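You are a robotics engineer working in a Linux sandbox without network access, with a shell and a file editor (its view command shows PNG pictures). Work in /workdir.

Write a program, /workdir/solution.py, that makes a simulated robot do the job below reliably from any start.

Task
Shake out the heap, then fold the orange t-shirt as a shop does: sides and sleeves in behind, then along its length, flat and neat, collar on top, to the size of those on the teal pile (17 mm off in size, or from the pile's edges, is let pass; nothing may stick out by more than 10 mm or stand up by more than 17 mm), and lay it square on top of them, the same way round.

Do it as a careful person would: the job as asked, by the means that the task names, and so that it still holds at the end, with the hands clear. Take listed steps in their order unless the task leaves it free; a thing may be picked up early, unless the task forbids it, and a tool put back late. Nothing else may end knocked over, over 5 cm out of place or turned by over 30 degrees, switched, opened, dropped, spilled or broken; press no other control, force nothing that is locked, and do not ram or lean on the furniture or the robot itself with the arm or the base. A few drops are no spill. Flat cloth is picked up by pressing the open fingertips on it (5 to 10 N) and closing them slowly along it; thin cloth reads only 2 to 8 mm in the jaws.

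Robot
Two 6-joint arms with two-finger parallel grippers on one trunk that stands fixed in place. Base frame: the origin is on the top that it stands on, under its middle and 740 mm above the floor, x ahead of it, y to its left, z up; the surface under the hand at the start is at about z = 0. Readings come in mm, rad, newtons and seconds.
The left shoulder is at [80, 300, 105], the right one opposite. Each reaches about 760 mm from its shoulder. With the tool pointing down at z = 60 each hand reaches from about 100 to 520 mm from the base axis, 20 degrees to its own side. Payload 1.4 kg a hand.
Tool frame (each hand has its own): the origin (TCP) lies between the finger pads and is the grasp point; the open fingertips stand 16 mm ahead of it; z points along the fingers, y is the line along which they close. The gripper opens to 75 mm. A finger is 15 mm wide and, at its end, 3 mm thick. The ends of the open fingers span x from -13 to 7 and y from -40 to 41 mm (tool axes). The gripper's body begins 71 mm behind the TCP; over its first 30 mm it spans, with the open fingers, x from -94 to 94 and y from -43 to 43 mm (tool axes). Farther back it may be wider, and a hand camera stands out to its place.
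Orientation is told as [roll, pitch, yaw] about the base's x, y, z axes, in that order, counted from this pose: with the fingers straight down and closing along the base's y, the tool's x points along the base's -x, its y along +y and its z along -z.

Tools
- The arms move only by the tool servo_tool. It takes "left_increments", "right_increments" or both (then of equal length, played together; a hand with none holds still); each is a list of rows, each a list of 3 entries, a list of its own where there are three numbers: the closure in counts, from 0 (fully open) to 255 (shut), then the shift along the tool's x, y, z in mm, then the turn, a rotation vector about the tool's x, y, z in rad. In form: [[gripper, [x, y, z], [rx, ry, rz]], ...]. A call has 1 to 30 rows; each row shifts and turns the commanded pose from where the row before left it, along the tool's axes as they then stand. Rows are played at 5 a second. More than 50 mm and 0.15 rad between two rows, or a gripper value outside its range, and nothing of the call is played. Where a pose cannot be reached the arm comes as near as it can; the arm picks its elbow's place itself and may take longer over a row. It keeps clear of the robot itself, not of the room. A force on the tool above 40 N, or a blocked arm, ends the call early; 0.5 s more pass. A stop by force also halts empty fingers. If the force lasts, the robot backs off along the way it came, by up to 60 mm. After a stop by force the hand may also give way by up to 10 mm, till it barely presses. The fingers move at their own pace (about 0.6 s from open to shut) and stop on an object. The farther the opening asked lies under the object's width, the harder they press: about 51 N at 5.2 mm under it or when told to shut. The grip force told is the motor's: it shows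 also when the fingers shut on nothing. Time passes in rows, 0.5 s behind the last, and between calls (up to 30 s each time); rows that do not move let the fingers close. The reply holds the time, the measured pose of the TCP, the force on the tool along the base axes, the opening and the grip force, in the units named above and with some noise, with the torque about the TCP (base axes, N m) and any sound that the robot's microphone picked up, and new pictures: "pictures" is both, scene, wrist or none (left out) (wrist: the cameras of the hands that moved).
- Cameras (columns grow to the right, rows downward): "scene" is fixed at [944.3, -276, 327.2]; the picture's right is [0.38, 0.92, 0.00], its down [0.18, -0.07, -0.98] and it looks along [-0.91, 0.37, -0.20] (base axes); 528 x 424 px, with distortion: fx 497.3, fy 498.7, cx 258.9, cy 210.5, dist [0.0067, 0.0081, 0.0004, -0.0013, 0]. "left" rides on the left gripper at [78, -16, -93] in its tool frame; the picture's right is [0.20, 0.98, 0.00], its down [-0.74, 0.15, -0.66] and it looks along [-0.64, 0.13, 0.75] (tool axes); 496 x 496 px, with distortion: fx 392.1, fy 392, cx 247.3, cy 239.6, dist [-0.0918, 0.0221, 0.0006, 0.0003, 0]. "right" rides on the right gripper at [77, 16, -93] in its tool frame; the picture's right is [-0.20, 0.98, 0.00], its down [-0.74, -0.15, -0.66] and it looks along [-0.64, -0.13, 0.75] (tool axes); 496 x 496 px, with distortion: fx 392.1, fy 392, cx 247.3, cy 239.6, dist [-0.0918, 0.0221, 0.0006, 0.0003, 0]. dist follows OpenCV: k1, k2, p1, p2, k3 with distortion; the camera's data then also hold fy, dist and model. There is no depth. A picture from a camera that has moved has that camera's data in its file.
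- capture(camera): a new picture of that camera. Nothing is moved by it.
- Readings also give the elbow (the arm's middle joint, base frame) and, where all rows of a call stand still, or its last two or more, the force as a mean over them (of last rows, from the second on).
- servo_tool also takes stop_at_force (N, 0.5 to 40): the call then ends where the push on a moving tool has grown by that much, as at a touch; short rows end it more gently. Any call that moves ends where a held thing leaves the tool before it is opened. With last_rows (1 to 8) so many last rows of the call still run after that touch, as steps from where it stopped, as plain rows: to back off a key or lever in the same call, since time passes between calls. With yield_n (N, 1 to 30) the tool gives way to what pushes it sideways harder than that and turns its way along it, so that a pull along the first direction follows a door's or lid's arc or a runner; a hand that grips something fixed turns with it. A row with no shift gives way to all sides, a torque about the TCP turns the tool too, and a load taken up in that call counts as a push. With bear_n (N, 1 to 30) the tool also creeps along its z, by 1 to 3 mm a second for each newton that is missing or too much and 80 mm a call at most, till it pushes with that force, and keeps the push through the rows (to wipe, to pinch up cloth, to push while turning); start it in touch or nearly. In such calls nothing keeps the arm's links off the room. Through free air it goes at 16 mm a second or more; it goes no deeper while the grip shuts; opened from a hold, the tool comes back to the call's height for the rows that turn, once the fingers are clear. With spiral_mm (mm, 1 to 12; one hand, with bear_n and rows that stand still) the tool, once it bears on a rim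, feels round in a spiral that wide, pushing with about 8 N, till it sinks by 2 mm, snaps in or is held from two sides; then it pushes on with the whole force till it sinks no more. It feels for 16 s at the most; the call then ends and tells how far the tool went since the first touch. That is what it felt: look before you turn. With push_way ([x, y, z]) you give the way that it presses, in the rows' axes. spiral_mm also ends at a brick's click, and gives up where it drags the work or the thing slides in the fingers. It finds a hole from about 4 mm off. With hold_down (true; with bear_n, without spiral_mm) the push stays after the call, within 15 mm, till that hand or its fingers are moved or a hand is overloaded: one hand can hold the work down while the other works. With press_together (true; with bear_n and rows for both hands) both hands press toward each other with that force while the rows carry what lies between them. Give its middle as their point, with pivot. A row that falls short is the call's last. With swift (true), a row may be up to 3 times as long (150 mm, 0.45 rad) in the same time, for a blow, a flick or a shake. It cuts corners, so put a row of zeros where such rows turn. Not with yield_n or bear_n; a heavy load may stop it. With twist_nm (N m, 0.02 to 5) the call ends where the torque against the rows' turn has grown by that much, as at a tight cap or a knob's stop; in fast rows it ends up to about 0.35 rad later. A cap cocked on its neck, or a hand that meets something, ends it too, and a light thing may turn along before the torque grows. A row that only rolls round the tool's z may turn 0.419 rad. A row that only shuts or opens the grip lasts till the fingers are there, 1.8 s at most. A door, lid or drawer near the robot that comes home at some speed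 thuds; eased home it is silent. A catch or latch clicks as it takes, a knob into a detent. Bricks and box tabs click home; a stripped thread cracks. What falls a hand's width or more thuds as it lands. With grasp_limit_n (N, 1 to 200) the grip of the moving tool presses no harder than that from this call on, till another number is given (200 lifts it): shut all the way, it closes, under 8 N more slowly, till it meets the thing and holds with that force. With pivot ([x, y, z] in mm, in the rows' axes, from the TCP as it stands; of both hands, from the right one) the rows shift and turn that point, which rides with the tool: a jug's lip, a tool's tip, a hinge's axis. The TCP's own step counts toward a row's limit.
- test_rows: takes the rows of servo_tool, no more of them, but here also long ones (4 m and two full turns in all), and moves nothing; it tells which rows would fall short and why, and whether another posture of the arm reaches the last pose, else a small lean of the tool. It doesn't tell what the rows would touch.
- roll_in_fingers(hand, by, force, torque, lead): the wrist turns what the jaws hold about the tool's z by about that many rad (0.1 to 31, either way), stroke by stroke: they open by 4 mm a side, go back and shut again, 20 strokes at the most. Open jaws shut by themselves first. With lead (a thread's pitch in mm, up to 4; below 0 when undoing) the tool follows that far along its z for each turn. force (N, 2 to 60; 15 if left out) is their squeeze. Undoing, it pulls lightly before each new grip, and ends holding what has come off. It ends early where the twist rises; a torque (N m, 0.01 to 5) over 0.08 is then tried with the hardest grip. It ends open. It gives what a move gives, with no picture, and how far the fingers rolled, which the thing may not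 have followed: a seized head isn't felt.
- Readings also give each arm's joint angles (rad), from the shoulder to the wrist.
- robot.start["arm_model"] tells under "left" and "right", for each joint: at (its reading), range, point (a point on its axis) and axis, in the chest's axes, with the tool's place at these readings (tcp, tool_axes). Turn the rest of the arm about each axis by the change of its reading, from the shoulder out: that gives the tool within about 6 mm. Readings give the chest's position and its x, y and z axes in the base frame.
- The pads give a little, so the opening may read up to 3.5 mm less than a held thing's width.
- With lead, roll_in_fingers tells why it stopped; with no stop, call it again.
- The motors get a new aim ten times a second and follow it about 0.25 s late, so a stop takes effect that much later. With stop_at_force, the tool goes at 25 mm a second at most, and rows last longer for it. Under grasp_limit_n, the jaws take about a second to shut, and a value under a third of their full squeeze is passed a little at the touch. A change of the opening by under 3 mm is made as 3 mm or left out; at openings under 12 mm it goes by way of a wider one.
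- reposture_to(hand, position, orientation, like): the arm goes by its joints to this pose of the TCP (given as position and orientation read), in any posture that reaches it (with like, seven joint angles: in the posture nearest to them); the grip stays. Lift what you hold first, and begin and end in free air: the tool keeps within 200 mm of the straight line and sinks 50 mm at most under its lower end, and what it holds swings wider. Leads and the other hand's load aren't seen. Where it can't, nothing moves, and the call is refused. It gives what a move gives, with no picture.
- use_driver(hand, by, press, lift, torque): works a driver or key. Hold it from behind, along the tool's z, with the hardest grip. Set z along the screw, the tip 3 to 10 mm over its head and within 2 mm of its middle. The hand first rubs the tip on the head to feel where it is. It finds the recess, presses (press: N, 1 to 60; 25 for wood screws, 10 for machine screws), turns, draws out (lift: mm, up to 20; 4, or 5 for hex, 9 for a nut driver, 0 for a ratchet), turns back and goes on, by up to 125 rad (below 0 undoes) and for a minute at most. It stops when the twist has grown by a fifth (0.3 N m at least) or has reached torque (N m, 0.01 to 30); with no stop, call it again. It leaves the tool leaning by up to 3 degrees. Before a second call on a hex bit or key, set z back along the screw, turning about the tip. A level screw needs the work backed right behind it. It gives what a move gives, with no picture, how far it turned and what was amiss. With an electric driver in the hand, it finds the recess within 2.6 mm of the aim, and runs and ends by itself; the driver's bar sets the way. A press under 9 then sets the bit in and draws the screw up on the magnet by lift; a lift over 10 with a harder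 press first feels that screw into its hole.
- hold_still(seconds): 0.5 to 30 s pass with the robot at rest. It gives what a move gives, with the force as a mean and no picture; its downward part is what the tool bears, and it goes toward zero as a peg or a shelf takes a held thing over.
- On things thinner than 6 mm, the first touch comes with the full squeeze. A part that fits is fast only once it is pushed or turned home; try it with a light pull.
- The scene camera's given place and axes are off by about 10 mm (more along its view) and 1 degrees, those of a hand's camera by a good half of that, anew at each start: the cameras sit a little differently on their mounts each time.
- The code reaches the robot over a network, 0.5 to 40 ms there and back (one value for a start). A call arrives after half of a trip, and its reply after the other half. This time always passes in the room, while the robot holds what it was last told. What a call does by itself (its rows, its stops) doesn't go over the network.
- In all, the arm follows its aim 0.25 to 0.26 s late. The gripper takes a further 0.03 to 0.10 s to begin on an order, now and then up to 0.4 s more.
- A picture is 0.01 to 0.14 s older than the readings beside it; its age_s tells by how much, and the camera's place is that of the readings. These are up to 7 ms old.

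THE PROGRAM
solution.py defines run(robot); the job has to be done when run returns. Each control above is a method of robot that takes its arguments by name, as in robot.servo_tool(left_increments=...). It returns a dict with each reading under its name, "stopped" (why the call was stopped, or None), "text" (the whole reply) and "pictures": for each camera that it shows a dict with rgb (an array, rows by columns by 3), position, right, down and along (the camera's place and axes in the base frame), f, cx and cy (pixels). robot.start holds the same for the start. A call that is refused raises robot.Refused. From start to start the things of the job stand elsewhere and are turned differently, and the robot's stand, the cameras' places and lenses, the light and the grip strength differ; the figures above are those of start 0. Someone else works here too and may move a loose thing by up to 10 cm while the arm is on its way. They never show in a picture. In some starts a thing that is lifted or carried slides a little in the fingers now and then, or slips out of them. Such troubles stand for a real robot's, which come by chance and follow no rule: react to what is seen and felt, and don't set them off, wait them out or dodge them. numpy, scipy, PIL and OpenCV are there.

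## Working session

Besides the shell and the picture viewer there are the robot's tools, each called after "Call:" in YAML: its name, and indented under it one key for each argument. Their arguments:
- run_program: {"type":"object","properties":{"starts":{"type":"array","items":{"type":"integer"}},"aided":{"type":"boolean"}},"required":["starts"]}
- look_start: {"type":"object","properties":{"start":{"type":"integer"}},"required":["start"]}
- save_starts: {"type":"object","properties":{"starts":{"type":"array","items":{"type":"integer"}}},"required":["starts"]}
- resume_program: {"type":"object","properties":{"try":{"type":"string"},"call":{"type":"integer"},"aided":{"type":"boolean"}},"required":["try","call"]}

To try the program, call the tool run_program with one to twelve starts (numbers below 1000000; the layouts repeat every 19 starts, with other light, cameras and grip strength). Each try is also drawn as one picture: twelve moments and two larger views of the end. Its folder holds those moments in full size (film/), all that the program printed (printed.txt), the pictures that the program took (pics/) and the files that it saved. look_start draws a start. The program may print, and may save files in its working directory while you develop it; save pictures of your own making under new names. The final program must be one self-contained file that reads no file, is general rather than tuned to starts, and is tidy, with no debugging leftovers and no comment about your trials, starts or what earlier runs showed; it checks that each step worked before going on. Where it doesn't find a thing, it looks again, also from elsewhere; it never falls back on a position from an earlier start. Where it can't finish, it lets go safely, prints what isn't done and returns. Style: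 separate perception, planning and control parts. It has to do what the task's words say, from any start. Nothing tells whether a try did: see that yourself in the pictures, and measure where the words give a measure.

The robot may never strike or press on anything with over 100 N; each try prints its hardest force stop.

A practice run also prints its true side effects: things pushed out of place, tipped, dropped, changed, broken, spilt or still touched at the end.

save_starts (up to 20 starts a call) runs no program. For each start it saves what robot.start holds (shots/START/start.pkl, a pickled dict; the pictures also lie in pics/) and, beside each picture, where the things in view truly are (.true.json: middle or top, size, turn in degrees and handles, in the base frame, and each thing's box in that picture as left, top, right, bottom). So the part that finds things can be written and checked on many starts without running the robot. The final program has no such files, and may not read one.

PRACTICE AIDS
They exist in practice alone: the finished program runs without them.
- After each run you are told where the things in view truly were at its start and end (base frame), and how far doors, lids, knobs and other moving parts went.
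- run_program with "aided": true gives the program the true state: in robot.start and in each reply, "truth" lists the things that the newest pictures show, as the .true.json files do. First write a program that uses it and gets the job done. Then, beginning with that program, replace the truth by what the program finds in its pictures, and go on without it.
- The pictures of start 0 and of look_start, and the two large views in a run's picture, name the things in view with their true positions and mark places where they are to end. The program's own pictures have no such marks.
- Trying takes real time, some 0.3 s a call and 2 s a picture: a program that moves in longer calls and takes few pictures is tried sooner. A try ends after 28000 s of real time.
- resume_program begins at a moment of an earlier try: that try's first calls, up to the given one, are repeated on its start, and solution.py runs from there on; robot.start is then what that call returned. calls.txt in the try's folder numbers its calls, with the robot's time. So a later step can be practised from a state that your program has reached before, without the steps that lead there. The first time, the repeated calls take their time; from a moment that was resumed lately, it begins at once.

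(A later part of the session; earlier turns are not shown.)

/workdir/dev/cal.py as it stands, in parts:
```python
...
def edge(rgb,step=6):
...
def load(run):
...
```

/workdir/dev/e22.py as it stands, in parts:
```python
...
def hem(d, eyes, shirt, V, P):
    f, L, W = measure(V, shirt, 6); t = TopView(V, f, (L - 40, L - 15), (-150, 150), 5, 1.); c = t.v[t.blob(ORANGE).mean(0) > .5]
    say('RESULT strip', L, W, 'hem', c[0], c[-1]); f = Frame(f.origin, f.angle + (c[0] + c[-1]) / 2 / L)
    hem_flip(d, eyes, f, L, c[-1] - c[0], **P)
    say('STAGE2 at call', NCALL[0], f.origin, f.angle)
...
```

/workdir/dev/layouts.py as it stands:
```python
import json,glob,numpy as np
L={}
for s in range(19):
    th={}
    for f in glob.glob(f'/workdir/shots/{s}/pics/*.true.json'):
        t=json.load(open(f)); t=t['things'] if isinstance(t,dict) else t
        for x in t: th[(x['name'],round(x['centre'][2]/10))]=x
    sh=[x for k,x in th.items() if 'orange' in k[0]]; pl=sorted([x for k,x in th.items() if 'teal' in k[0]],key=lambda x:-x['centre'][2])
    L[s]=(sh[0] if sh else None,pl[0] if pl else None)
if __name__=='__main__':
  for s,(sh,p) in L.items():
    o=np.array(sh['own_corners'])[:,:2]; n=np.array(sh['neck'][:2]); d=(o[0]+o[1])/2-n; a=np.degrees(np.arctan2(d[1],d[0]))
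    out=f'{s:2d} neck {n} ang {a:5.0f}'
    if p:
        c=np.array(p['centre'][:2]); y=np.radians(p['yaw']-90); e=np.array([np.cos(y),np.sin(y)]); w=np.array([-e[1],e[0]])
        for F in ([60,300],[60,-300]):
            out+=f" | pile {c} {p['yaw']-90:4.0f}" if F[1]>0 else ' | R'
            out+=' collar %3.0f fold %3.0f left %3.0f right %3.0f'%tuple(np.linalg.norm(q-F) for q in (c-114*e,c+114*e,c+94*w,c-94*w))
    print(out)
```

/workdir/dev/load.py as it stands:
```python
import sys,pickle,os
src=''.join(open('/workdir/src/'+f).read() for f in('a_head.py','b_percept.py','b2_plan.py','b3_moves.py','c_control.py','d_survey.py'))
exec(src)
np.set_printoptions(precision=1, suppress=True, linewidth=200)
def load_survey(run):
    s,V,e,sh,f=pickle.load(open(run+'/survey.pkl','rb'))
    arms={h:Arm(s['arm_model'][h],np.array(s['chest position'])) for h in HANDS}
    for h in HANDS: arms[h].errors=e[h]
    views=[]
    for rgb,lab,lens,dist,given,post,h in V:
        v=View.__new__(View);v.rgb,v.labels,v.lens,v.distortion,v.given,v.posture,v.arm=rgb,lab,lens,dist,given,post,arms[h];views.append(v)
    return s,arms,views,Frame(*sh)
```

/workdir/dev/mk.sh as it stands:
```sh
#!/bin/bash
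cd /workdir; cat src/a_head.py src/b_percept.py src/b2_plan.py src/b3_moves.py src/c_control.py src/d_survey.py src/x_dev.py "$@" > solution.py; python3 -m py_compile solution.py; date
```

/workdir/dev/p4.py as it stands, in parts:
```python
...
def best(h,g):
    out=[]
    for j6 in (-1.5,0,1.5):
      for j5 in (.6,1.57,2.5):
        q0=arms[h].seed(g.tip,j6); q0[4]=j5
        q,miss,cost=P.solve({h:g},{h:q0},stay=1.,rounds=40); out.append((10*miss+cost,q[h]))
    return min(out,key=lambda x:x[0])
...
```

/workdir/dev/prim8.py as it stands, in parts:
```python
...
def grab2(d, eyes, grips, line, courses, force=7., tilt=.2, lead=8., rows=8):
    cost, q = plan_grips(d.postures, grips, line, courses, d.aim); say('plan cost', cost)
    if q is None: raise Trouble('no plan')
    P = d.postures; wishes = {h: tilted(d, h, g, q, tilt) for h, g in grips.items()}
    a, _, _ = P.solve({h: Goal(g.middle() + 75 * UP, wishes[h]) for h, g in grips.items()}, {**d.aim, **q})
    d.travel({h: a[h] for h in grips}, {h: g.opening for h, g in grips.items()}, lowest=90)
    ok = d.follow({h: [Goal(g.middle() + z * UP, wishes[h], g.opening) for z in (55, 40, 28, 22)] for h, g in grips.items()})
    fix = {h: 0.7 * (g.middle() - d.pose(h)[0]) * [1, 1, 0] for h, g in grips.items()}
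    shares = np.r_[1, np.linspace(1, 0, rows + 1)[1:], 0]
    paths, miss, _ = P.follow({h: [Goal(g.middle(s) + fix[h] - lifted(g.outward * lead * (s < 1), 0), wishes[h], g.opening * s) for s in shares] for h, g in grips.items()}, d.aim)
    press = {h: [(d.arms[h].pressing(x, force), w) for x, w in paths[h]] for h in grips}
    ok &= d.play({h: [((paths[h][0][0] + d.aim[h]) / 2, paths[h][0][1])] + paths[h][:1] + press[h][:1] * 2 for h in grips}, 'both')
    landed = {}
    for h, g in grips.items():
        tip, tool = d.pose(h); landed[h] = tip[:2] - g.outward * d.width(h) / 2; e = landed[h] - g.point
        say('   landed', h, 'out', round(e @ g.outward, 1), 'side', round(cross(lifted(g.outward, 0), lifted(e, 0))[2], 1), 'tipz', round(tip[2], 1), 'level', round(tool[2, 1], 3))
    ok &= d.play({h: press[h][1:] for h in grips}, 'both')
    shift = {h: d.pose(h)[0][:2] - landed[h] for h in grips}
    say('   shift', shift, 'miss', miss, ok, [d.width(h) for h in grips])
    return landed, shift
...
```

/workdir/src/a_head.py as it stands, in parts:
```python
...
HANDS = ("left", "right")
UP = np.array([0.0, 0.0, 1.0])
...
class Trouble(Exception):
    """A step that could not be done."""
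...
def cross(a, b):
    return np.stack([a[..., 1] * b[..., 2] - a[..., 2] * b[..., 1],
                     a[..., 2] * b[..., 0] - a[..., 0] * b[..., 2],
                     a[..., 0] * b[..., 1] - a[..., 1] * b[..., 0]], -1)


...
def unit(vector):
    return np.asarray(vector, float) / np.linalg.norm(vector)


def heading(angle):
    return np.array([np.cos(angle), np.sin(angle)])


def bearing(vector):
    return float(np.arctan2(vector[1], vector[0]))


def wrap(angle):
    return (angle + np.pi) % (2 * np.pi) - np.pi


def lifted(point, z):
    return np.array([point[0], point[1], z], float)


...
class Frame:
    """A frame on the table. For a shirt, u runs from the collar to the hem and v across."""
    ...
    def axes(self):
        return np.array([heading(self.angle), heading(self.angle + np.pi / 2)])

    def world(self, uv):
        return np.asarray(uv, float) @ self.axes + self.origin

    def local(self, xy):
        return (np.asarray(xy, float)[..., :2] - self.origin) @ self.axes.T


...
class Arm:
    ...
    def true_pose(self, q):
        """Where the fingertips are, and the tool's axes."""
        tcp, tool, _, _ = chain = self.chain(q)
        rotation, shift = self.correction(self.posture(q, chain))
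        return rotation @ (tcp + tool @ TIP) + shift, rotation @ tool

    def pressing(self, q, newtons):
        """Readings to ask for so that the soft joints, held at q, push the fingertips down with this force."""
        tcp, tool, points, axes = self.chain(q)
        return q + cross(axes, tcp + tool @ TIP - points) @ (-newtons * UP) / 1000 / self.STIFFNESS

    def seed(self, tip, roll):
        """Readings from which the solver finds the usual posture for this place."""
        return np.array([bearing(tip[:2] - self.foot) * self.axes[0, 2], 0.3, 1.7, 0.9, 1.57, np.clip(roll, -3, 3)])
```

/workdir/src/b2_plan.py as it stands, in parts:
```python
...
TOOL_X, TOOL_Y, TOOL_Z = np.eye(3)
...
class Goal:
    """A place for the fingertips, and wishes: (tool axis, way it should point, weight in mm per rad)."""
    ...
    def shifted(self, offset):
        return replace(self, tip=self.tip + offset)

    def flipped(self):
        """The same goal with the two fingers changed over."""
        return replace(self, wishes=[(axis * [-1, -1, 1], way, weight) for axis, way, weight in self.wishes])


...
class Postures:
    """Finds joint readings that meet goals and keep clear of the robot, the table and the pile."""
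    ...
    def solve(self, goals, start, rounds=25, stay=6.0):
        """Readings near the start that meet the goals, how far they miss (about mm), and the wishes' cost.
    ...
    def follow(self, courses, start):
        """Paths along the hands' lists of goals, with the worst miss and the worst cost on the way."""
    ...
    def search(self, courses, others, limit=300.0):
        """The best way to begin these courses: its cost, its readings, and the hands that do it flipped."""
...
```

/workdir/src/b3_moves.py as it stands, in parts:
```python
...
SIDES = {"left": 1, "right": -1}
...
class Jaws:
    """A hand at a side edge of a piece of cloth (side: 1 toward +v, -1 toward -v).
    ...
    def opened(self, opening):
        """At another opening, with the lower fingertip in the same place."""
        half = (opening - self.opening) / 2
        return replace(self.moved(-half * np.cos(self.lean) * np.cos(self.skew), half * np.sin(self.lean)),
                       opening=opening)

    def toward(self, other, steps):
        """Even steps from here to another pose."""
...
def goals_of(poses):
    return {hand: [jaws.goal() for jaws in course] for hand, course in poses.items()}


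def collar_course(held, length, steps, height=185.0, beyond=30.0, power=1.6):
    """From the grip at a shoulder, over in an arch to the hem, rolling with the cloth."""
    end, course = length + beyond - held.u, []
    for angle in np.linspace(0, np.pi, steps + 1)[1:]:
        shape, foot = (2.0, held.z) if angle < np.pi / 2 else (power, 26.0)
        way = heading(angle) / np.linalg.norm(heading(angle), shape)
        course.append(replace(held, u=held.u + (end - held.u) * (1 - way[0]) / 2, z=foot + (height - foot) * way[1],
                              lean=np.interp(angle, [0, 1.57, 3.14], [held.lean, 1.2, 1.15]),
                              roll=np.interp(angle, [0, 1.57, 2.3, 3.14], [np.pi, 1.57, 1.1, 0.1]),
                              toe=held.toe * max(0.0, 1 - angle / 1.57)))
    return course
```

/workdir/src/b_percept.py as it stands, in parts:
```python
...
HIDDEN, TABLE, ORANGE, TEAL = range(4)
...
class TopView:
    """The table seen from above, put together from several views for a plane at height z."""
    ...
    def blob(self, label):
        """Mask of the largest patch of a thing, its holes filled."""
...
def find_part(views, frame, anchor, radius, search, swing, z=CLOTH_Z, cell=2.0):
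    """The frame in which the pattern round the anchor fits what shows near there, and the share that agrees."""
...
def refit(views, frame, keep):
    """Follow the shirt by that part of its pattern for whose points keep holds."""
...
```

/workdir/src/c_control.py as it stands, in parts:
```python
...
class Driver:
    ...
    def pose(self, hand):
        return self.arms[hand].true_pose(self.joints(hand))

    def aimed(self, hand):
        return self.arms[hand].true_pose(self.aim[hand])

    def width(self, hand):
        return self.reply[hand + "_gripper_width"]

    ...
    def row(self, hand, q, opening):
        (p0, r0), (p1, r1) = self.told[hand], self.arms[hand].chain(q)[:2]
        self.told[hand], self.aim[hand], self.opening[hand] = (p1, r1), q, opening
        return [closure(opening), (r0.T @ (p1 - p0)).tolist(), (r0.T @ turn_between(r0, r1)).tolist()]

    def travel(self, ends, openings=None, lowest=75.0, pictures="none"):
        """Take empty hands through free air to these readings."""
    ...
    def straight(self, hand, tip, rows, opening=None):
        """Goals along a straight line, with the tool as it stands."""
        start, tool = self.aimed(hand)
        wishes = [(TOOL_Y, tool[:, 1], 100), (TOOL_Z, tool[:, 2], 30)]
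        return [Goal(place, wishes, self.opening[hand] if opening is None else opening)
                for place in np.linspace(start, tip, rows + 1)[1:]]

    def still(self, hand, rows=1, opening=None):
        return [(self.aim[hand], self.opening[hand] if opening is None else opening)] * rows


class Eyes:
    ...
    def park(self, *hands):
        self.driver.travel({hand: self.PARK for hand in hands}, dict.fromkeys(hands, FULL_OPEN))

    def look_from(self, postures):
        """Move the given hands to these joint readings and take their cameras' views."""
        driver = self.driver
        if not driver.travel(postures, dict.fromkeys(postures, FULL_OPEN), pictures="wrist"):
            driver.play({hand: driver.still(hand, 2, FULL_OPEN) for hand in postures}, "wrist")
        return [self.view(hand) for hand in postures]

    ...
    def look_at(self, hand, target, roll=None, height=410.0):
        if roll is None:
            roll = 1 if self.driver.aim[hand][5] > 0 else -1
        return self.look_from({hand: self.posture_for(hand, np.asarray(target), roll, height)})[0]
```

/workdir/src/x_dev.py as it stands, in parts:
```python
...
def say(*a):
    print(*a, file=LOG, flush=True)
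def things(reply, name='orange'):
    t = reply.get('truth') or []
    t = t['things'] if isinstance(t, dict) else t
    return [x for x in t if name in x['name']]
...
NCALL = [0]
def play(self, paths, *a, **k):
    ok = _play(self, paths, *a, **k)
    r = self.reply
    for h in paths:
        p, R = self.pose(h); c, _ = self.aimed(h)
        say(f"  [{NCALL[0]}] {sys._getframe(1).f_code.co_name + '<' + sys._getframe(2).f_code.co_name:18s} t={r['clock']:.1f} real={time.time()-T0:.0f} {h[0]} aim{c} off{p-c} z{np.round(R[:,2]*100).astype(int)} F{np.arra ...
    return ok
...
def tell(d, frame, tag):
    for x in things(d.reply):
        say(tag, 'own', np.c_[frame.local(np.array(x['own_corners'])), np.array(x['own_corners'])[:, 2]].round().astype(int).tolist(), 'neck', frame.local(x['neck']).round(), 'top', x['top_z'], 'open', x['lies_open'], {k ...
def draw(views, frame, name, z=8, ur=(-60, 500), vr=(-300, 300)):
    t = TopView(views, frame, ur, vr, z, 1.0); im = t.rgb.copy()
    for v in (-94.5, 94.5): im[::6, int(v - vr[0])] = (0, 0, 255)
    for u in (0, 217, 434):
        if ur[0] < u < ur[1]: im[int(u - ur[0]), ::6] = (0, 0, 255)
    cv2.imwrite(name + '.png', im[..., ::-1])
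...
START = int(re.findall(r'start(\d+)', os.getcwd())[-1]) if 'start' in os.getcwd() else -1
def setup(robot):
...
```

```bash
cd /workdir; cat >> src/b3_moves.py <<'EOF'


def upright(tip, across, opening):
    """Fingers straight down, closing along a level line."""
    return Goal(tip, [(TOOL_Y, lifted(across, 0), 150), (TOOL_Z, -UP, 20)], opening)


class SideFold:
    """One side and its sleeve folded in: the hand pinches the cuff and lays it across the back."""
    CUFF = np.array([119.0, 246.8])         # the place on the cuff's edge that is taken
    OUTWARD = unit([0.54, 0.84])
    SLEEVE = np.array([125.0, 225.0])
    SPAN, MARGIN = 29.0, 4.0
    LINE = 88.0                             # where the fold is to lie, from the shirt's middle

    def __init__(self, side):
        self.side, mirror = side, np.array([1, side])
        self.outward, self.sleeve = self.OUTWARD * mirror, self.SLEEVE * mirror
        self.inner = self.CUFF * mirror - (self.SPAN + self.MARGIN) * self.outward
        self.edge = np.array([self.outward[1], -self.outward[0]])
        self.onward = self.outward * [-1, 1]

    def grip(self, sleeve, share_open):
        """The inner finger stays in its place while the outer one closes on it."""
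        middle = sleeve.world(self.inner + self.outward * self.SPAN * share_open / 2)
        return upright(lifted(middle, 2.0), self.outward @ sleeve.axes, self.SPAN * share_open)

    def course(self, shirt, sleeve, tool, start, held, steps, land):
        """Goals over the shirt for a tool that stands at the start and holds this point of the pattern."""
        end = shirt.world([held[0] - 15, self.side * (2 * self.LINE + 10) - held[1]])
        first = bearing(self.edge @ sleeve.axes)
        swing = wrap(bearing((self.edge * [1, -1]) @ shirt.axes) - first)
        edge_in_tool, goals = tool.T @ lifted(heading(first), 0), []
        for time in np.linspace(0, 1, steps + 1)[1:]:
            share, rise = (1 - np.cos(np.pi * time)) / 2, np.sin(np.pi * time)
            tip = lifted(start + share * (end - start) + 20 * rise * shirt.axes[0], 4 + (land - 4) * time + 50 * rise)
            pointing = unit(lifted(np.tan(0.7 * time) * self.onward @ shirt.axes, -1))
            goals.append(Goal(tip, [(edge_in_tool, lifted(heading(first + swing * share), 0), 40),
                                    (TOOL_Z, pointing, 20)]))
        return goals

    def outline(self, shirt):
        """The whole move in a few goals."""
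        across = lifted(self.outward @ shirt.axes, 0)
        tool = np.c_[cross(across, -UP), across, -UP]
        return [self.grip(shirt, 0.5)] + self.course(shirt, shirt, tool, shirt.world(self.inner), self.inner, 5, 18.0)


class CollarFold:
    """The strip folded in half: both hands pinch its shoulders and take them over to the hem."""
    GRIP_U, LEAN, OPENING, MARGIN, BITE = 48.0, 0.4, 40.0, 3.0, 17.0
    HEIGHT, BEYOND, POWER = 185.0, 30.0, 1.6

    def __init__(self, strip, length, width):
        self.length = length
        self.open = {hand: Jaws(strip, side, self.GRIP_U, width / 2 + self.MARGIN, 1.0, self.LEAN, np.pi)
                     .opened(self.OPENING) for hand, side in SIDES.items()}
        self.held = {hand: replace(jaws, v=width / 2 - self.BITE, z=24.0, lean=0.6, opening=0.0)
                     for hand, jaws in self.open.items()}

    def arch(self, steps):
        """Over to the hem, rolling with the cloth."""
        courses = {hand: [] for hand in HANDS}
        for (hand, held), angle in itertools.product(self.held.items(), np.linspace(0, np.pi, steps + 1)[1:]):
            shape, foot = (2.0, held.z) if angle < np.pi / 2 else (self.POWER, 26.0)
            way = heading(angle) / np.linalg.norm(heading(angle), shape)
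            courses[hand].append(replace(
                held, u=held.u + (self.length + self.BEYOND - 2 * held.u) * (1 - way[0]) / 2,
                z=foot + (self.HEIGHT - foot) * way[1], lean=np.interp(angle, [0, 1.57, 3.14], [held.lean, 1.2, 1.15]),
                roll=np.interp(angle, [0, 1.57, 2.3, 3.14], [np.pi, 1.57, 1.1, 0.1])))
        return courses

    def outline(self):
        arch = self.arch(8)
        return goals_of({hand: [self.open[hand], self.held[hand]] + arch[hand] for hand in HANDS})


PILE_TOP = 42.0


class Carry:
    """The packet taken from both sides, half way along, and carried level to the pile."""
    LEAN, OPENING, GAP, DEPTH, BITE, HEIGHT = 1.25, 54.0, 12.0, 20.0, 17.0, 130.0
    SHARE, SKEW = 0.48, 1.0
    SLANTS = list(itertools.product((-0.6, -0.3, 0.0, 0.3, 0.6, 0.8), (0.3, 0.6, 0.9, 1.2)))

    def __init__(self, packet, length, width, pile, slants):
        """The packet's frame lies at its collar end, the pile's in its middle. Slants: (toe, lean) on the pile."""
        middle = Frame(packet.world([self.SHARE * length, 0]), packet.angle)
        self.edge, self.held, self.laid = {}, {}, {}
        for hand, side in SIDES.items():
            toe, lean = slants[hand]
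            skew = self.SKEW * toe
            self.edge[hand] = Jaws(middle, side, -self.BITE * np.tan(skew), width / 2, 1.0, self.LEAN, skew=skew)
            self.held[hand] = self.edge[hand].moved(-self.BITE, 22.0)
            self.laid[hand] = Jaws(pile, side, (self.SHARE - 0.5) * length, width / 2 - self.BITE,
                                   PILE_TOP + 18, lean, toe=toe)

    @classmethod
    def best_slant(cls, postures, hand, pile):
        """How the hand best stands at its side of the pile, and the cost of that."""
        options = []
        for toe, lean in cls.SLANTS:
            laid = Jaws(pile, SIDES[hand], 0.0, 76.0, PILE_TOP + 18, lean, toe=toe)
            cost = postures.search(goals_of({hand: [laid, laid.moved(0, 70), laid.moved(40, 10)]}), {})[0]
            options.append((cost + 6 * abs(toe) + 10 * abs(lean - 1.15), (toe, lean)))
        return min(options)[::-1]

    def scooping(self, depth, up=0.0, share_open=1.0):
        return {hand: edge.moved(-depth, up).opened(self.OPENING * share_open) for hand, edge in self.edge.items()}

    def stations(self):
        """Lifted, and over the pile."""
        return [{hand: replace(jaws, z=self.HEIGHT) for hand, jaws in poses.items()} for poses in (self.held, self.laid)]

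    def outline(self):
        up, over = self.stations()
        return goals_of({hand: [self.scooping(-self.GAP)[hand], self.scooping(self.DEPTH)[hand], up[hand]]
                         + up[hand].toward(over[hand], 4) + [self.laid[hand]] for hand in HANDS})


def pile_as_balls(pile):
    spots = itertools.product(np.linspace(-95, 95, 5), np.linspace(-75, 75, 4))
    return np.array([[*pile.world(spot), PILE_TOP - 25, 30.0] for spot in spots])


def slide_courses(presses, start, end, z, opening, steps):
    """Goals for hands that press cloth, each at (point, bearing of its fingers' line) in the cloth's frame."""
    frames = [Frame(row[:2], row[2]) for row in np.linspace(*(np.r_[f.origin, f.angle] for f in (start, end)), steps + 1)]
    return {hand: [upright(lifted(frame.world(point), z), heading(frame.angle + line), opening) for frame in frames]
            for hand, (point, line) in presses.items()}
EOF
python3 - <<'EOF'
s=open('/workdir/src/b3_moves.py').read()
i=s.index('def collar_course'); j=s.index('def upright')
open('/workdir/src/b3_moves.py','w').write(s[:i]+s[j:])
EOF
cat > src/e_skills.py <<'EOF'


class Hands:
    """What the hands do to cloth: pinch, scoop, let go, pat and slide."""
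    FEASIBLE = 80.0

    def __init__(self, driver):
        self.driver, self.postures = driver, driver.postures
        self.flipped, self.bias = (), {}

    def paths(self, courses, start=None):
        """Joint paths along goals, with the fingers' order and the corrections found for this move."""
        fitted = {hand: [(goal.flipped() if hand in self.flipped else goal).shifted(self.bias[hand]) for goal in course]
                  for hand, course in courses.items()}
        return self.postures.follow(fitted, start or self.driver.aim)[0]

    def move(self, courses, push=0.0, pictures="none"):
        """Follow goals, pressing down with so many newtons."""
        arms = self.driver.arms
        return self.driver.play({hand: [(arms[hand].pressing(q, push), opening) for q, opening in path]
                                 for hand, path in self.paths(courses).items()}, pictures)

    def glide(self, first, second, steps, pictures="none"):
        return self.move(goals_of({hand: first[hand].toward(second[hand], steps) + [second[hand]] for hand in first}),
                         pictures=pictures)

    def correct(self, goals, axes=(1, 1, 0)):
        """Aim the next moves off by most of what the hands now miss these goals by."""
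        for hand, goal in goals.items():
            self.bias[hand] = self.bias[hand] + 0.7 * np.clip(goal.tip - self.driver.pose(hand)[0], -12, 12) * axes

    def prepare(self, outline, height=70.0):
        """Choose the postures for a move. Returns the readings at its beginning, and those above it."""
        cost, q, self.flipped = self.postures.search(outline, self.driver.aim)
        say('   plan cost', round(cost, 1), self.flipped)
        if cost > self.FEASIBLE:
            raise Trouble("the arms cannot reach")
        self.bias = {hand: np.zeros(3) for hand in HANDS}
        rising = {hand: [course[0].shifted(z * UP) for z in (height / 2, height)] for hand, course in outline.items()}
        return q, {hand: path[-1][0] for hand, path in self.paths(rising, {**self.driver.aim, **q}).items()}

    def begin(self, outline, height=70.0):
        """Bring the hands to hover over the beginning of a move."""
        _, above = self.prepare(outline, height)
        first = {hand: course[0] for hand, course in outline.items()}
        lowest = height + min(goal.tip[2] for goal in first.values())
        if not self.driver.travel(above, {hand: goal.opening for hand, goal in first.items()}, lowest):
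            raise Trouble("the way was blocked")

    def descend(self, goals, last=14.0):
        """Come down to just over these goals, and take out what the hands miss them by."""
        self.move({hand: [goal.shifted(z * UP) for z in (45, 30, last, last)] for hand, goal in goals.items()})
        self.correct(goals)

    def widths(self):
        return [self.driver.width(hand) for hand in HANDS]

    def pinch(self, hand, grip):
        """Press the open fingertips on the cloth and close them slowly. Returns where the inner one landed."""
        self.descend({hand: grip(1.0)})
        self.move({hand: [grip(1.0)]})
        self.move({hand: [grip(1.0)] * 2}, 7.0)
        outward = unit(grip(1.0).tip - grip(0.0).tip)
        landed = self.driver.pose(hand)[0] - outward * self.driver.width(hand) / 2
        self.move({hand: [grip(share).shifted(-8 * outward) for share in (*np.linspace(1, 0, 7)[1:], 0)]}, 7.0)
        return landed[:2]

    def nip(self, fold):
        """Stand the outer fingers on the table beside the cloth's edges, and close them over those."""
        self.descend({hand: jaws.goal() for hand, jaws in fold.open.items()})
        self.move(goals_of({hand: [jaws.moved(0, 6), jaws, jaws] for hand, jaws in fold.open.items()}), 0.5, PICS)
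        say('   low', [low_tip(self.driver, h, k.frame) for h, k in fold.open.items()], [k.opened(0).v for k in fold.open.values()])
        shut = {hand: replace(jaws, opening=0.0) for hand, jaws in fold.open.items()}
        self.glide(fold.open, shut, 6, PICS)
        self.glide(shut, fold.held, 3, PICS)

    def scoop(self, carry):
        """Slide the lower fingers under the packet's sides, and close the upper ones down on it."""
        def course(poses):
            return goals_of({hand: [pose[hand] for pose in poses] for hand in HANDS})

        self.descend({hand: jaws.goal() for hand, jaws in carry.scooping(-carry.GAP).items()}, 10.0)
        depths = np.r_[-carry.GAP, np.linspace(-carry.GAP, carry.DEPTH, 8), carry.DEPTH]
        done = self.move(course([carry.scooping(depth) for depth in depths]), 0.5, PICS)
        say('   low', [low_tip(self.driver, h, k.frame) for h, k in carry.edge.items()], carry.edge['left'].v)
        done = done and self.move(course([carry.scooping(carry.DEPTH, 0, share)
                                          for share in (*np.linspace(1, 0, 8)[1:], 0)]), 2.0, PICS)
        say('   shut', [low_tip(self.driver, h, k.frame) for h, k in carry.edge.items()])
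        return done and self.glide(carry.scooping(carry.DEPTH, 3, 0), carry.held, 4, PICS)

    def slip_out(self, poses, out=45.0, rise=6.0):
        """Open the upper fingers and draw the lower ones out from under the cloth's sides."""
        courses = {}
        for hand, jaws in poses.items():
            wide = jaws.opened(26.0)
            away = replace(wide, v=wide.v + out, z=wide.z + rise)
            courses[hand] = jaws.toward(wide, 2) + [wide] + wide.toward(away, 6) + away.toward(away.moved(5, 70), 2)
        self.move(goals_of(courses), pictures=PICS)

    def let_go(self, hand, way):
        """Open a pinch and draw the fingers back out of the cloth."""
        driver = self.driver
        driver.play({hand: driver.still(hand, 2, 34.0)})
        back = driver.aimed(hand)[0] + lifted(30 * way, 15)
        driver.follow({hand: driver.straight(hand, back, 4) + driver.straight(hand, back + 50 * UP, 1)})

    def pat(self, points, z, height, hands=HANDS, force=6.0):
        """Press the cloth flat at these points, with the hand that reaches them best."""
        driver, options = self.driver, []
        for hand in hands:
            arm, stands, total = driver.arms[hand], [], 0.0
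            for point in points:
                goal = Goal(lifted(point, z), [(TOOL_Y, cross(UP, lifted(unit(point - arm.foot), 0)), 60), (TOOL_Z, -UP, 20)])
                q, miss, cost = self.postures.solve({hand: goal}, {**driver.aim, hand: arm.seed(point, 0.0)}, stay=1.0)
                total += min(10 * miss + cost, 100)
                if 10 * miss + cost < 40:
                    stands.append((goal.tip, q[hand]))
            options.append((total, hand, stands))
        _, hand, stands = min(options, key=lambda option: option[0])
        arm, path = driver.arms[hand], []
        for tip, low in stands:
            tool = arm.true_pose(low)[1]
            wishes = [(TOOL_Y, tool[:, 1], 60), (TOOL_Z, tool[:, 2], 20)]
            near, middle, top = (self.postures.solve({hand: Goal(tip + up * UP, wishes)}, {hand: low})[0][hand]
                                 for up in (6, 0.45 * height, height))
            press = arm.pressing(low, force)
            path += [(q, 20.0) for q in (top, top, middle, near, press, press, middle, top)]
        if path and driver.travel({hand: path[0][0]}, {hand: 20.0}, z + height + 25):
            driver.play({hand: path})
        return hand

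    def slide(self, presses, start, end, z, force, opening=70.0):
        """Press on the cloth and take it along over the table from one frame to another."""
        self.begin(slide_courses(presses, start, end, z, opening, 6))
        steps = int(max(np.linalg.norm(end.origin - start.origin) / 12, abs(end.angle - start.angle) / 0.09)) + 2
        courses = slide_courses(presses, start, end, z, opening, steps)
        self.descend({hand: course[0] for hand, course in courses.items()}, 25.0)
        self.move({hand: [course[0].shifted(8 * UP)] for hand, course in courses.items()})
        self.move({hand: course[:1] + course + course[-1:] for hand, course in courses.items()}, force)
        self.move({hand: [course[-1].shifted(up * UP) for up in (10, 40, 75)] for hand, course in courses.items()})
EOF
cat >> src/x_dev.py <<'EOF'
PICS = 'none'
def low_tip(d, h, f):
    tip, tool = d.pose(h); low = tip - np.sign(tool[2, 1]) * tool[:, 1] * d.width(h) / 2
    return np.r_[f.local(low), low[2], d.width(h)].round(1).tolist()
def widths(V, frame, z=8, us=(20, 60, 120, 200, 280, 350, 420)):
    t = TopView(V, frame, (-60, 500), (-300, 300), z, 2.0); b = t.blob(ORANGE)
    return [(int(t.v[b[int((u + 60) / 2)]].min()), int(t.v[b[int((u + 60) / 2)]].max())) if b[int((u + 60) / 2)].any() else (0, 0) for u in us]
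def measure(V, frame, z=10):
    t = TopView(V, frame, (-100, 520), (-250, 250), z, 2.0); b = t.blob(ORANGE)
    rows = np.nonzero(b.sum(1) > 25)[0]; rows = rows[len(rows) // 8: -len(rows) // 8]
    mid = np.array([t.v[b[r]][[0, -1]].mean() for r in rows]); k, c = np.polyfit(t.u[rows], mid, 1)
    f = Frame(frame.world([0, c]), frame.angle + np.arctan(k)); p = f.local(frame.world(t.uv[b]))
    u0, u1 = np.percentile(p[:, 0], [.1, 99.5]); w = np.median(b[rows].sum(1)) * 2
    return Frame(f.world([u0, 0]), f.angle), u1 - u0, w
def pile_now(d, eyes, near):
    eyes.look_at('left', near, 1)
    x = max(things(d.reply, 'teal'), key=lambda x: x['centre'][2])
    return Frame(np.array(x['centre'][:2]), wrap(np.radians(x['yaw'] - 90)))
EOF
cat > dev/e23.py <<'EOF'
def fold_side(d, eyes, H, shirt, side, hand, land):
    fold = SideFold(side)
    q, above = H.prepare({hand: fold.outline(shirt)}, 55.)
    view = eyes.look_from(above)[0]
    sleeve, agree = find_part([view], shirt, fold.sleeve, 75, 24, .2, cell=1.0)
    landed = H.pinch(hand, lambda s: fold.grip(sleeve, s))
    tip, tool = d.pose(hand); w = d.width(hand)
    d.follow({hand: fold.course(Frame(shirt.origin + tip[:2] - landed, shirt.angle), sleeve, tool, tip[:2], sleeve.local(landed), 16, land)})
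    say('RESULT fold', side, round(agree, 2), sleeve.local(landed) - fold.inner, w, d.width(hand))
    H.let_go(hand, -fold.onward @ shirt.axes)
def sides(d, eyes, H, shirt):
    for sg in (-1, 1):
        h, name = HANDS[sg < 0], 'm%d' % (1 + (sg > 0))
        fold_side(d, eyes, H, shirt, sg, h, 14 if sg < 0 else 22)
        keep = (lambda uv: uv[:, 1] > -50) if sg < 0 else (lambda uv: np.abs(uv[:, 1]) < 58)
        V = [eyes.look_at(h, shirt.world([u, 20 * sg]), 1) for u in (110, 340)]
        shirt = refit(V, shirt, keep)
        W = [k[sg > 0] for k in widths(V, shirt)]
        line = np.polyfit((20, 60, 120, 200, 280, 350, 420), W, 1)
        pts = [[u, np.polyval(line, u) - 12 * sg] for u in np.linspace(415, 30, 8)] + [[100, 15 * sg], [120, -35 * sg], [160, -5 * sg]]
        H.pat([shirt.world(p) for p in pts], 3., 45 if sg < 0 else 55, [h])
        V = [eyes.look_at(h, shirt.world([u, 0]), 1) for u in (110, 340)]; eyes.park(h)
        shirt = refit(V, shirt, keep); draw(V, shirt, name)
        say('RESULT', name, W, [k[sg > 0] for k in widths(V, shirt)])
    say('STAGE1 at call', NCALL[0])
    return shirt, V
def packet(d, eyes, f, name, z=12):
    V = [eyes.look_at(h, f.world([110, 0]), 1) if not eyes.park(HANDS[h == 'left']) else 0 for h in ('right', 'left')]; f, L, W = measure(V, f, z); f, L, W = measure(V, f, z)
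    draw(V, f, name, z + 3, (-80, 320), (-200, 200)); say('RESULT', name, f.origin, round(f.angle, 2), round(L), W); tell(d, f, 'RESULT ' + name); eyes.park('left')
    return f, L, W
def collar(d, eyes, H, shirt, V):
    f, L, W = measure(V, shirt, 6); t = TopView(V, f, (40, 65), (-150, 150), 5, 1.); c = t.v[t.blob(ORANGE).mean(0) > .5]
    say('RESULT strip', round(L), W, 'shoulders', c[0], c[-1]); f = Frame(f.world([0, (c[0] + c[-1]) / 2]), f.angle - (c[0] + c[-1]) / 2 / L)
    fold = CollarFold(f, L, c[-1] - c[0])
    H.begin(fold.outline()); H.nip(fold); say('RESULT nip', H.widths())
    arch = fold.arch(32); H.move(goals_of(arch), pictures=PICS); say('RESULT over', H.widths())
    H.slip_out({h: a[-1] for h, a in arch.items()}); eyes.park(*HANDS)
    say('STAGE2 at call', NCALL[0], f.origin, f.angle)
    return packet(d, eyes, Frame(f.world([L + 25, 0]), f.angle + np.pi), 'packet')
def turn_packet(d, eyes, H, f, L, goal, force):
    start = Frame(f.world([L / 2, 0]), f.angle); options = []
    for h in HANDS:
        for way in (-1, 1):
            end = Frame(goal.origin, start.angle + way * ((way * (goal.angle - start.angle)) % (2 * np.pi) + .15))
            for line in np.arange(6) * np.pi / 6:
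                presses = {h: (np.zeros(2), line)}
                options.append((d.postures.search(slide_courses(presses, start, end, 8., 70., 6), d.aim)[0] + 3 * abs(end.angle - start.angle), h, line, end))
    cost, h, line, end = min(options, key=lambda o: o[0]); say('RESULT turn', round(cost), h, round(line, 2), round(end.angle - start.angle, 2))
    H.slide({h: (np.zeros(2), line)}, start, end, 8., force); eyes.park(h)
    say('STAGE3 at call', NCALL[0])
    return packet(d, eyes, Frame(goal.world([-L / 2, 0]), goal.angle), 'turned')
def last(d, eyes, H, f, L, W, pile):
    slants = {h: Carry.best_slant(d.postures, h, pile) for h in HANDS}; say('RESULT slants', slants)
    carry = Carry(f, L, W, pile, {h: s[0] for h, s in slants.items()})
    H.begin(carry.outline()); ok = H.scoop(carry); say('RESULT scoop', ok, H.widths())
    low = {h: replace(k, z=65.) for h, k in carry.held.items()}; up, over = carry.stations()
    H.bias = {h: np.zeros(3) for h in HANDS}
    H.glide(carry.held, low, 4, 'both'); tell(d, f, 'RESULT lifted'); say('check at call', NCALL[0])
    H.glide(low, up, 4); H.glide(up, over, 20, 'both'); tell(d, pile, 'over')
    near = {h: k.moved(0, 30) for h, k in carry.laid.items()}
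    H.glide(over, near, 5, 'both'); H.correct({h: k.goal() for h, k in near.items()}, (1, 1, 1))
    H.glide(near, carry.laid, 5, 'both'); say('RESULT end', [low_tip(d, h, pile) for h in HANDS], 'want', round(carry.laid['left'].u), carry.laid['left'].v, H.widths())
    H.slip_out(carry.laid); eyes.park(*HANDS)
    collar = Frame(pile.world([-114.5, 0]), pile.angle)
    V = [eyes.look_at('left', pile.origin, 1)]; draw(V, collar, 'laid', 55, (-80, 320), (-200, 200)); tell(d, collar, 'RESULT laid')
    H.pat([collar.world([u, v]) for u, vs in ((205, (-70, 70)), (115, (70, -70)), (45, (-70, 0, 70))) for v in vs], 52., 60., ['left'])
    moved = pile_now(d, eyes, pile.origin); draw([eyes.view('left')], collar, 'patted', 55, (-80, 320), (-200, 200)); tell(d, collar, 'RESULT patted'); say('RESULT pile moved', pile.local(moved.origin), moved.angle - pile.angle)
    eyes.park(*HANDS)
def run(robot):
    global PICS
    d, eyes, shirt = setup(robot); H = Hands(d); PICS = 'both'
    pile = pile_now(d, eyes, np.array([330., 400])); eyes.park('left'); d.postures.obstacles = pile_as_balls(pile)
    if START in (5, 13): Carry.SLANTS = list(itertools.product((0., .3), (.1, .3, .6, .9, 1.2)))
    shirt, V = sides(d, eyes, H, shirt)
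    f, L, W = collar(d, eyes, H, shirt, V)
    f, L, W = turn_packet(d, eyes, H, f, L, Frame(np.array([320., -20]), 0.), {2: 9., 5: 9., 13: 6., 17: 12.}.get(START, 9.))
    last(d, eyes, H, f, L, W, pile)
EOF
sed -i 's#src/d_survey.py#src/d_survey.py src/e_skills.py#' dev/mk.sh; dev/mk.sh dev/e23.py
cat > dev/p12.py <<'EOF'
exec(open('/workdir/dev/load.py').read()); exec(open('/workdir/dev/layouts.py').read().split("if __name__")[0])
import time
s,arms,views,shirt=load_survey('/workdir/runs/006_start12')
P=Postures(arms)
for k in (2,5,13,17,4,12):
    p=L[k][1]; pile=Frame(np.array(p['centre'][:2]),wrap(np.radians(p['yaw']-90))); P.obstacles=pile_as_balls(pile); t=time.time()
    for opts in (list(itertools.product((-0.6, -0.3, 0.0, 0.3, 0.6, 0.8), (0.3, 0.6, 0.9, 1.2))), list(itertools.product((0., .3), (.1, .3, .6, .9, 1.2)))):
        Carry.SLANTS=opts
        sl={h:Carry.best_slant(P,h,pile) for h in HANDS}
        print(k,pile.origin,round(pile.angle,2),{h:(v[0],round(v[1])) for h,v in sl.items()},[round(min(999,P.search(Carry(Frame(Frame(np.array([x,y]),a).world([-112,0]),a),224,186,pile,{h:v[0] for h,v in sl.items()}).outline(),{})[0])) for x,y,a in ((320.,-20,0),(320.,-20,.3),(320.,-20,-.3),(280.,-50,0))],round(time.time()-t,1))
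    n=L[k][0]; o=np.array(n['own_corners'])[:,:2]; sh=Frame(np.array(n['neck'][:2]),bearing((o[0]+o[1])/2-n['neck'][:2]))
    print('   side',[round(min(999,P.search({h:SideFold(sg).outline(sh)},{})[0])) for h,sg in SIDES.items()])
EOF
python3 dev/p12.py
```

```text
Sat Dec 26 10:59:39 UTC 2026
2 [337. 416.] -0.24 {'left': ((0.8, 0.6), 11), 'right': ((0.0, 1.2), 1)} [25, 84, 4, 30] 3.3
2 [337. 416.] -0.24 {'left': ((0.3, 0.3), 12), 'right': ((0.0, 1.2), 1)} [6, 8, 5, 7] 5.0
   side [9, 19]
5 [352. 366.] 0.03 {'left': ((0.6, 0.9), 7), 'right': ((0.0, 1.2), 1)} [24, 136, 4, 13] 3.2
5 [352. 366.] 0.03 {'left': ((0.3, 0.6), 8), 'right': ((0.0, 1.2), 1)} [5, 8, 4, 6] 4.8
   side [13, 11]
13 [292. 377.] -0.21 {'left': ((0.6, 0.6), 11), 'right': ((0.0, 1.2), 1)} [24, 284, 4, 13] 3.2
13 [292. 377.] -0.21 {'left': ((0.3, 0.3), 11), 'right': ((0.0, 1.2), 1)} [6, 8, 5, 6] 4.6
   side [10, 166]
17 [344. 417.] -0.31 {'left': ((0.8, 0.6), 11), 'right': ((0.0, 1.2), 1)} [25, 84, 5, 30] 2.8
17 [344. 417.] -0.31 {'left': ((0.3, 0.3), 12), 'right': ((0.0, 1.2), 1)} [6, 35, 5, 7] 4.4
   side [11, 27]
4 [257. 483.] -0.33 {'left': ((0.8, 0.3), 15), 'right': ((0.0, 1.2), 1)} [46, 219, 27, 46] 3.9
4 [257. 483.] -0.33 {'left': ((0.3, 0.1), 13), 'right': ((0.0, 1.2), 1)} [52, 35, 27, 52] 6.0
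   side [9, 19]
12 [400. 511.] -0.3 {'left': ((0.6, 0.3), 13), 'right': ((0.0, 1.2), 75)} [67, 95, 71, 76] 4.3
12 [400. 511.] -0.3 {'left': ((0.3, 0.1), 15), 'right': ((0.0, 1.2), 75)} [73, 71, 71, 76] 6.6
   side [8, 21]
```

```bash
cd /workdir; sed -i 's/if START in (5, 13): Carry/Hands.FEASIBLE = 150.\n    if START in (5, 4): Carry/; s/13: 6\./4: 6./' dev/e23.py; dev/mk.sh dev/e23.py
```

```text
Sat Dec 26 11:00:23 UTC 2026
```

Call:
run_program:
  starts: [2,4,5,17]
  aided: true

```text
start 2: the program ran to its end; ended at 235 s after 84 calls; force stops 0; side effects: none; picture: runs/029_start2/film.png
truly, at the start (base frame, mm): orange t-shirt middle [288.0, -26.0, 2.0], its own corners (two of the hem, then the upper outer ends) [[514.0, 147.0, 2.0], [524.0, -186.0, 2.0], [181.0, -282.0, 3.0], [166.0, 223.0, 3.0]], the middle of its top edge [85.0, -32.0, 2.0], 100% lying open; folded teal t-shirt middle [337.0, 416.0, 31.0], turned 76.0 degrees; folded teal t-shirt middle [328.0, 416.0, 10.0], turned 73.0 degrees
truly, at the end (base frame, mm): orange t-shirt middle [339.0, 415.0, 59.0], its own corners (two of the hem, then the upper outer ends) [[273.0, 361.0, 43.0], [298.0, 494.0, 46.0], [301.0, 450.0, 54.0], [309.0, 357.0, 55.0]], the middle of its top edge [274.0, 447.0, 43.0], 25% lying open; folded teal t-shirt middle [337.0, 416.0, 31.0], turned 76.0 degrees; folded teal t-shirt middle [328.0, 416.0, 10.0], turned 73.0 degrees

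start 4: the program ran to its end; ended at 239 s after 84 calls; force stops 0; side effects: none; picture: runs/029_start4/film.png
truly, at the start (base frame, mm): orange t-shirt middle [291.0, -32.0, 2.0], its own corners (two of the hem, then the upper outer ends) [[520.0, 138.0, 2.0], [525.0, -195.0, 2.0], [180.0, -286.0, 3.0], [172.0, 218.0, 3.0]], the middle of its top edge [88.0, -35.0, 2.0], 100% lying open; folded teal t-shirt middle [257.0, 483.0, 31.0], turned 71.0 degrees; folded teal t-shirt middle [248.0, 481.0, 10.0], turned 69.0 degrees
truly, at the end (base frame, mm): orange t-shirt middle [260.0, 481.0, 57.0], its own corners (two of the hem, then the upper outer ends) [[204.0, 437.0, 43.0], [231.0, 566.0, 43.0], [230.0, 535.0, 53.0], [214.0, 439.0, 68.0]], the middle of its top edge [163.0, 510.0, 47.0], 28% lying open; folded teal t-shirt middle [257.0, 483.0, 31.0], turned 71.0 degrees; folded teal t-shirt middle [248.0, 481.0, 10.0], turned 69.0 degrees

start 5: the program ran to its end; ended at 230 s after 84 calls; force stops 0; side effects: none; picture: runs/029_start5/film.png
truly, at the start (base frame, mm): orange t-shirt middle [277.0, 8.0, 2.0], its own corners (two of the hem, then the upper outer ends) [[502.0, 183.0, 2.0], [514.0, -150.0, 2.0], [171.0, -249.0, 3.0], [153.0, 256.0, 3.0]], the middle of its top edge [74.0, 0.0, 2.0], 100% lying open; folded teal t-shirt middle [352.0, 366.0, 31.0], turned 92.0 degrees; folded teal t-shirt middle [342.0, 361.0, 10.0], turned 90.0 degrees
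truly, at the end (base frame, mm): orange t-shirt middle [354.0, 362.0, 58.0], its own corners (two of the hem, then the upper outer ends) [[297.0, 291.0, 48.0], [281.0, 427.0, 43.0], [313.0, 397.0, 53.0], [340.0, 295.0, 54.0]], the middle of its top edge [256.0, 357.0, 45.0], 26% lying open; folded teal t-shirt middle [352.0, 366.0, 31.0], turned 92.0 degrees; folded teal t-shirt middle [342.0, 361.0, 10.0], turned 90.0 degrees

start 17: the program ran to its end; ended at 225 s after 84 calls; force stops 0; side effects: none; picture: runs/029_start17/film.png
truly, at the start (base frame, mm): orange t-shirt middle [282.0, -1.0, 2.0], its own corners (two of the hem, then the upper outer ends) [[512.0, 167.0, 2.0], [515.0, -165.0, 2.0], [169.0, -254.0, 3.0], [165.0, 250.0, 3.0]], the middle of its top edge [79.0, -3.0, 2.0], 100% lying open; folded teal t-shirt middle [344.0, 417.0, 31.0], turned 72.0 degrees; folded teal t-shirt middle [335.0, 415.0, 10.0], turned 69.0 degrees
truly, at the end (base frame, mm): orange t-shirt middle [348.0, 411.0, 56.0], its own corners (two of the hem, then the upper outer ends) [[263.0, 377.0, 44.0], [326.0, 517.0, 49.0], [315.0, 446.0, 53.0], [290.0, 325.0, 42.0]], the middle of its top edge [246.0, 445.0, 43.0], 28% lying open; folded teal t-shirt middle [344.0, 417.0, 31.0], turned 72.0 degrees; folded teal t-shirt middle [335.0, 415.0, 10.0], turned 69.0 degrees
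```

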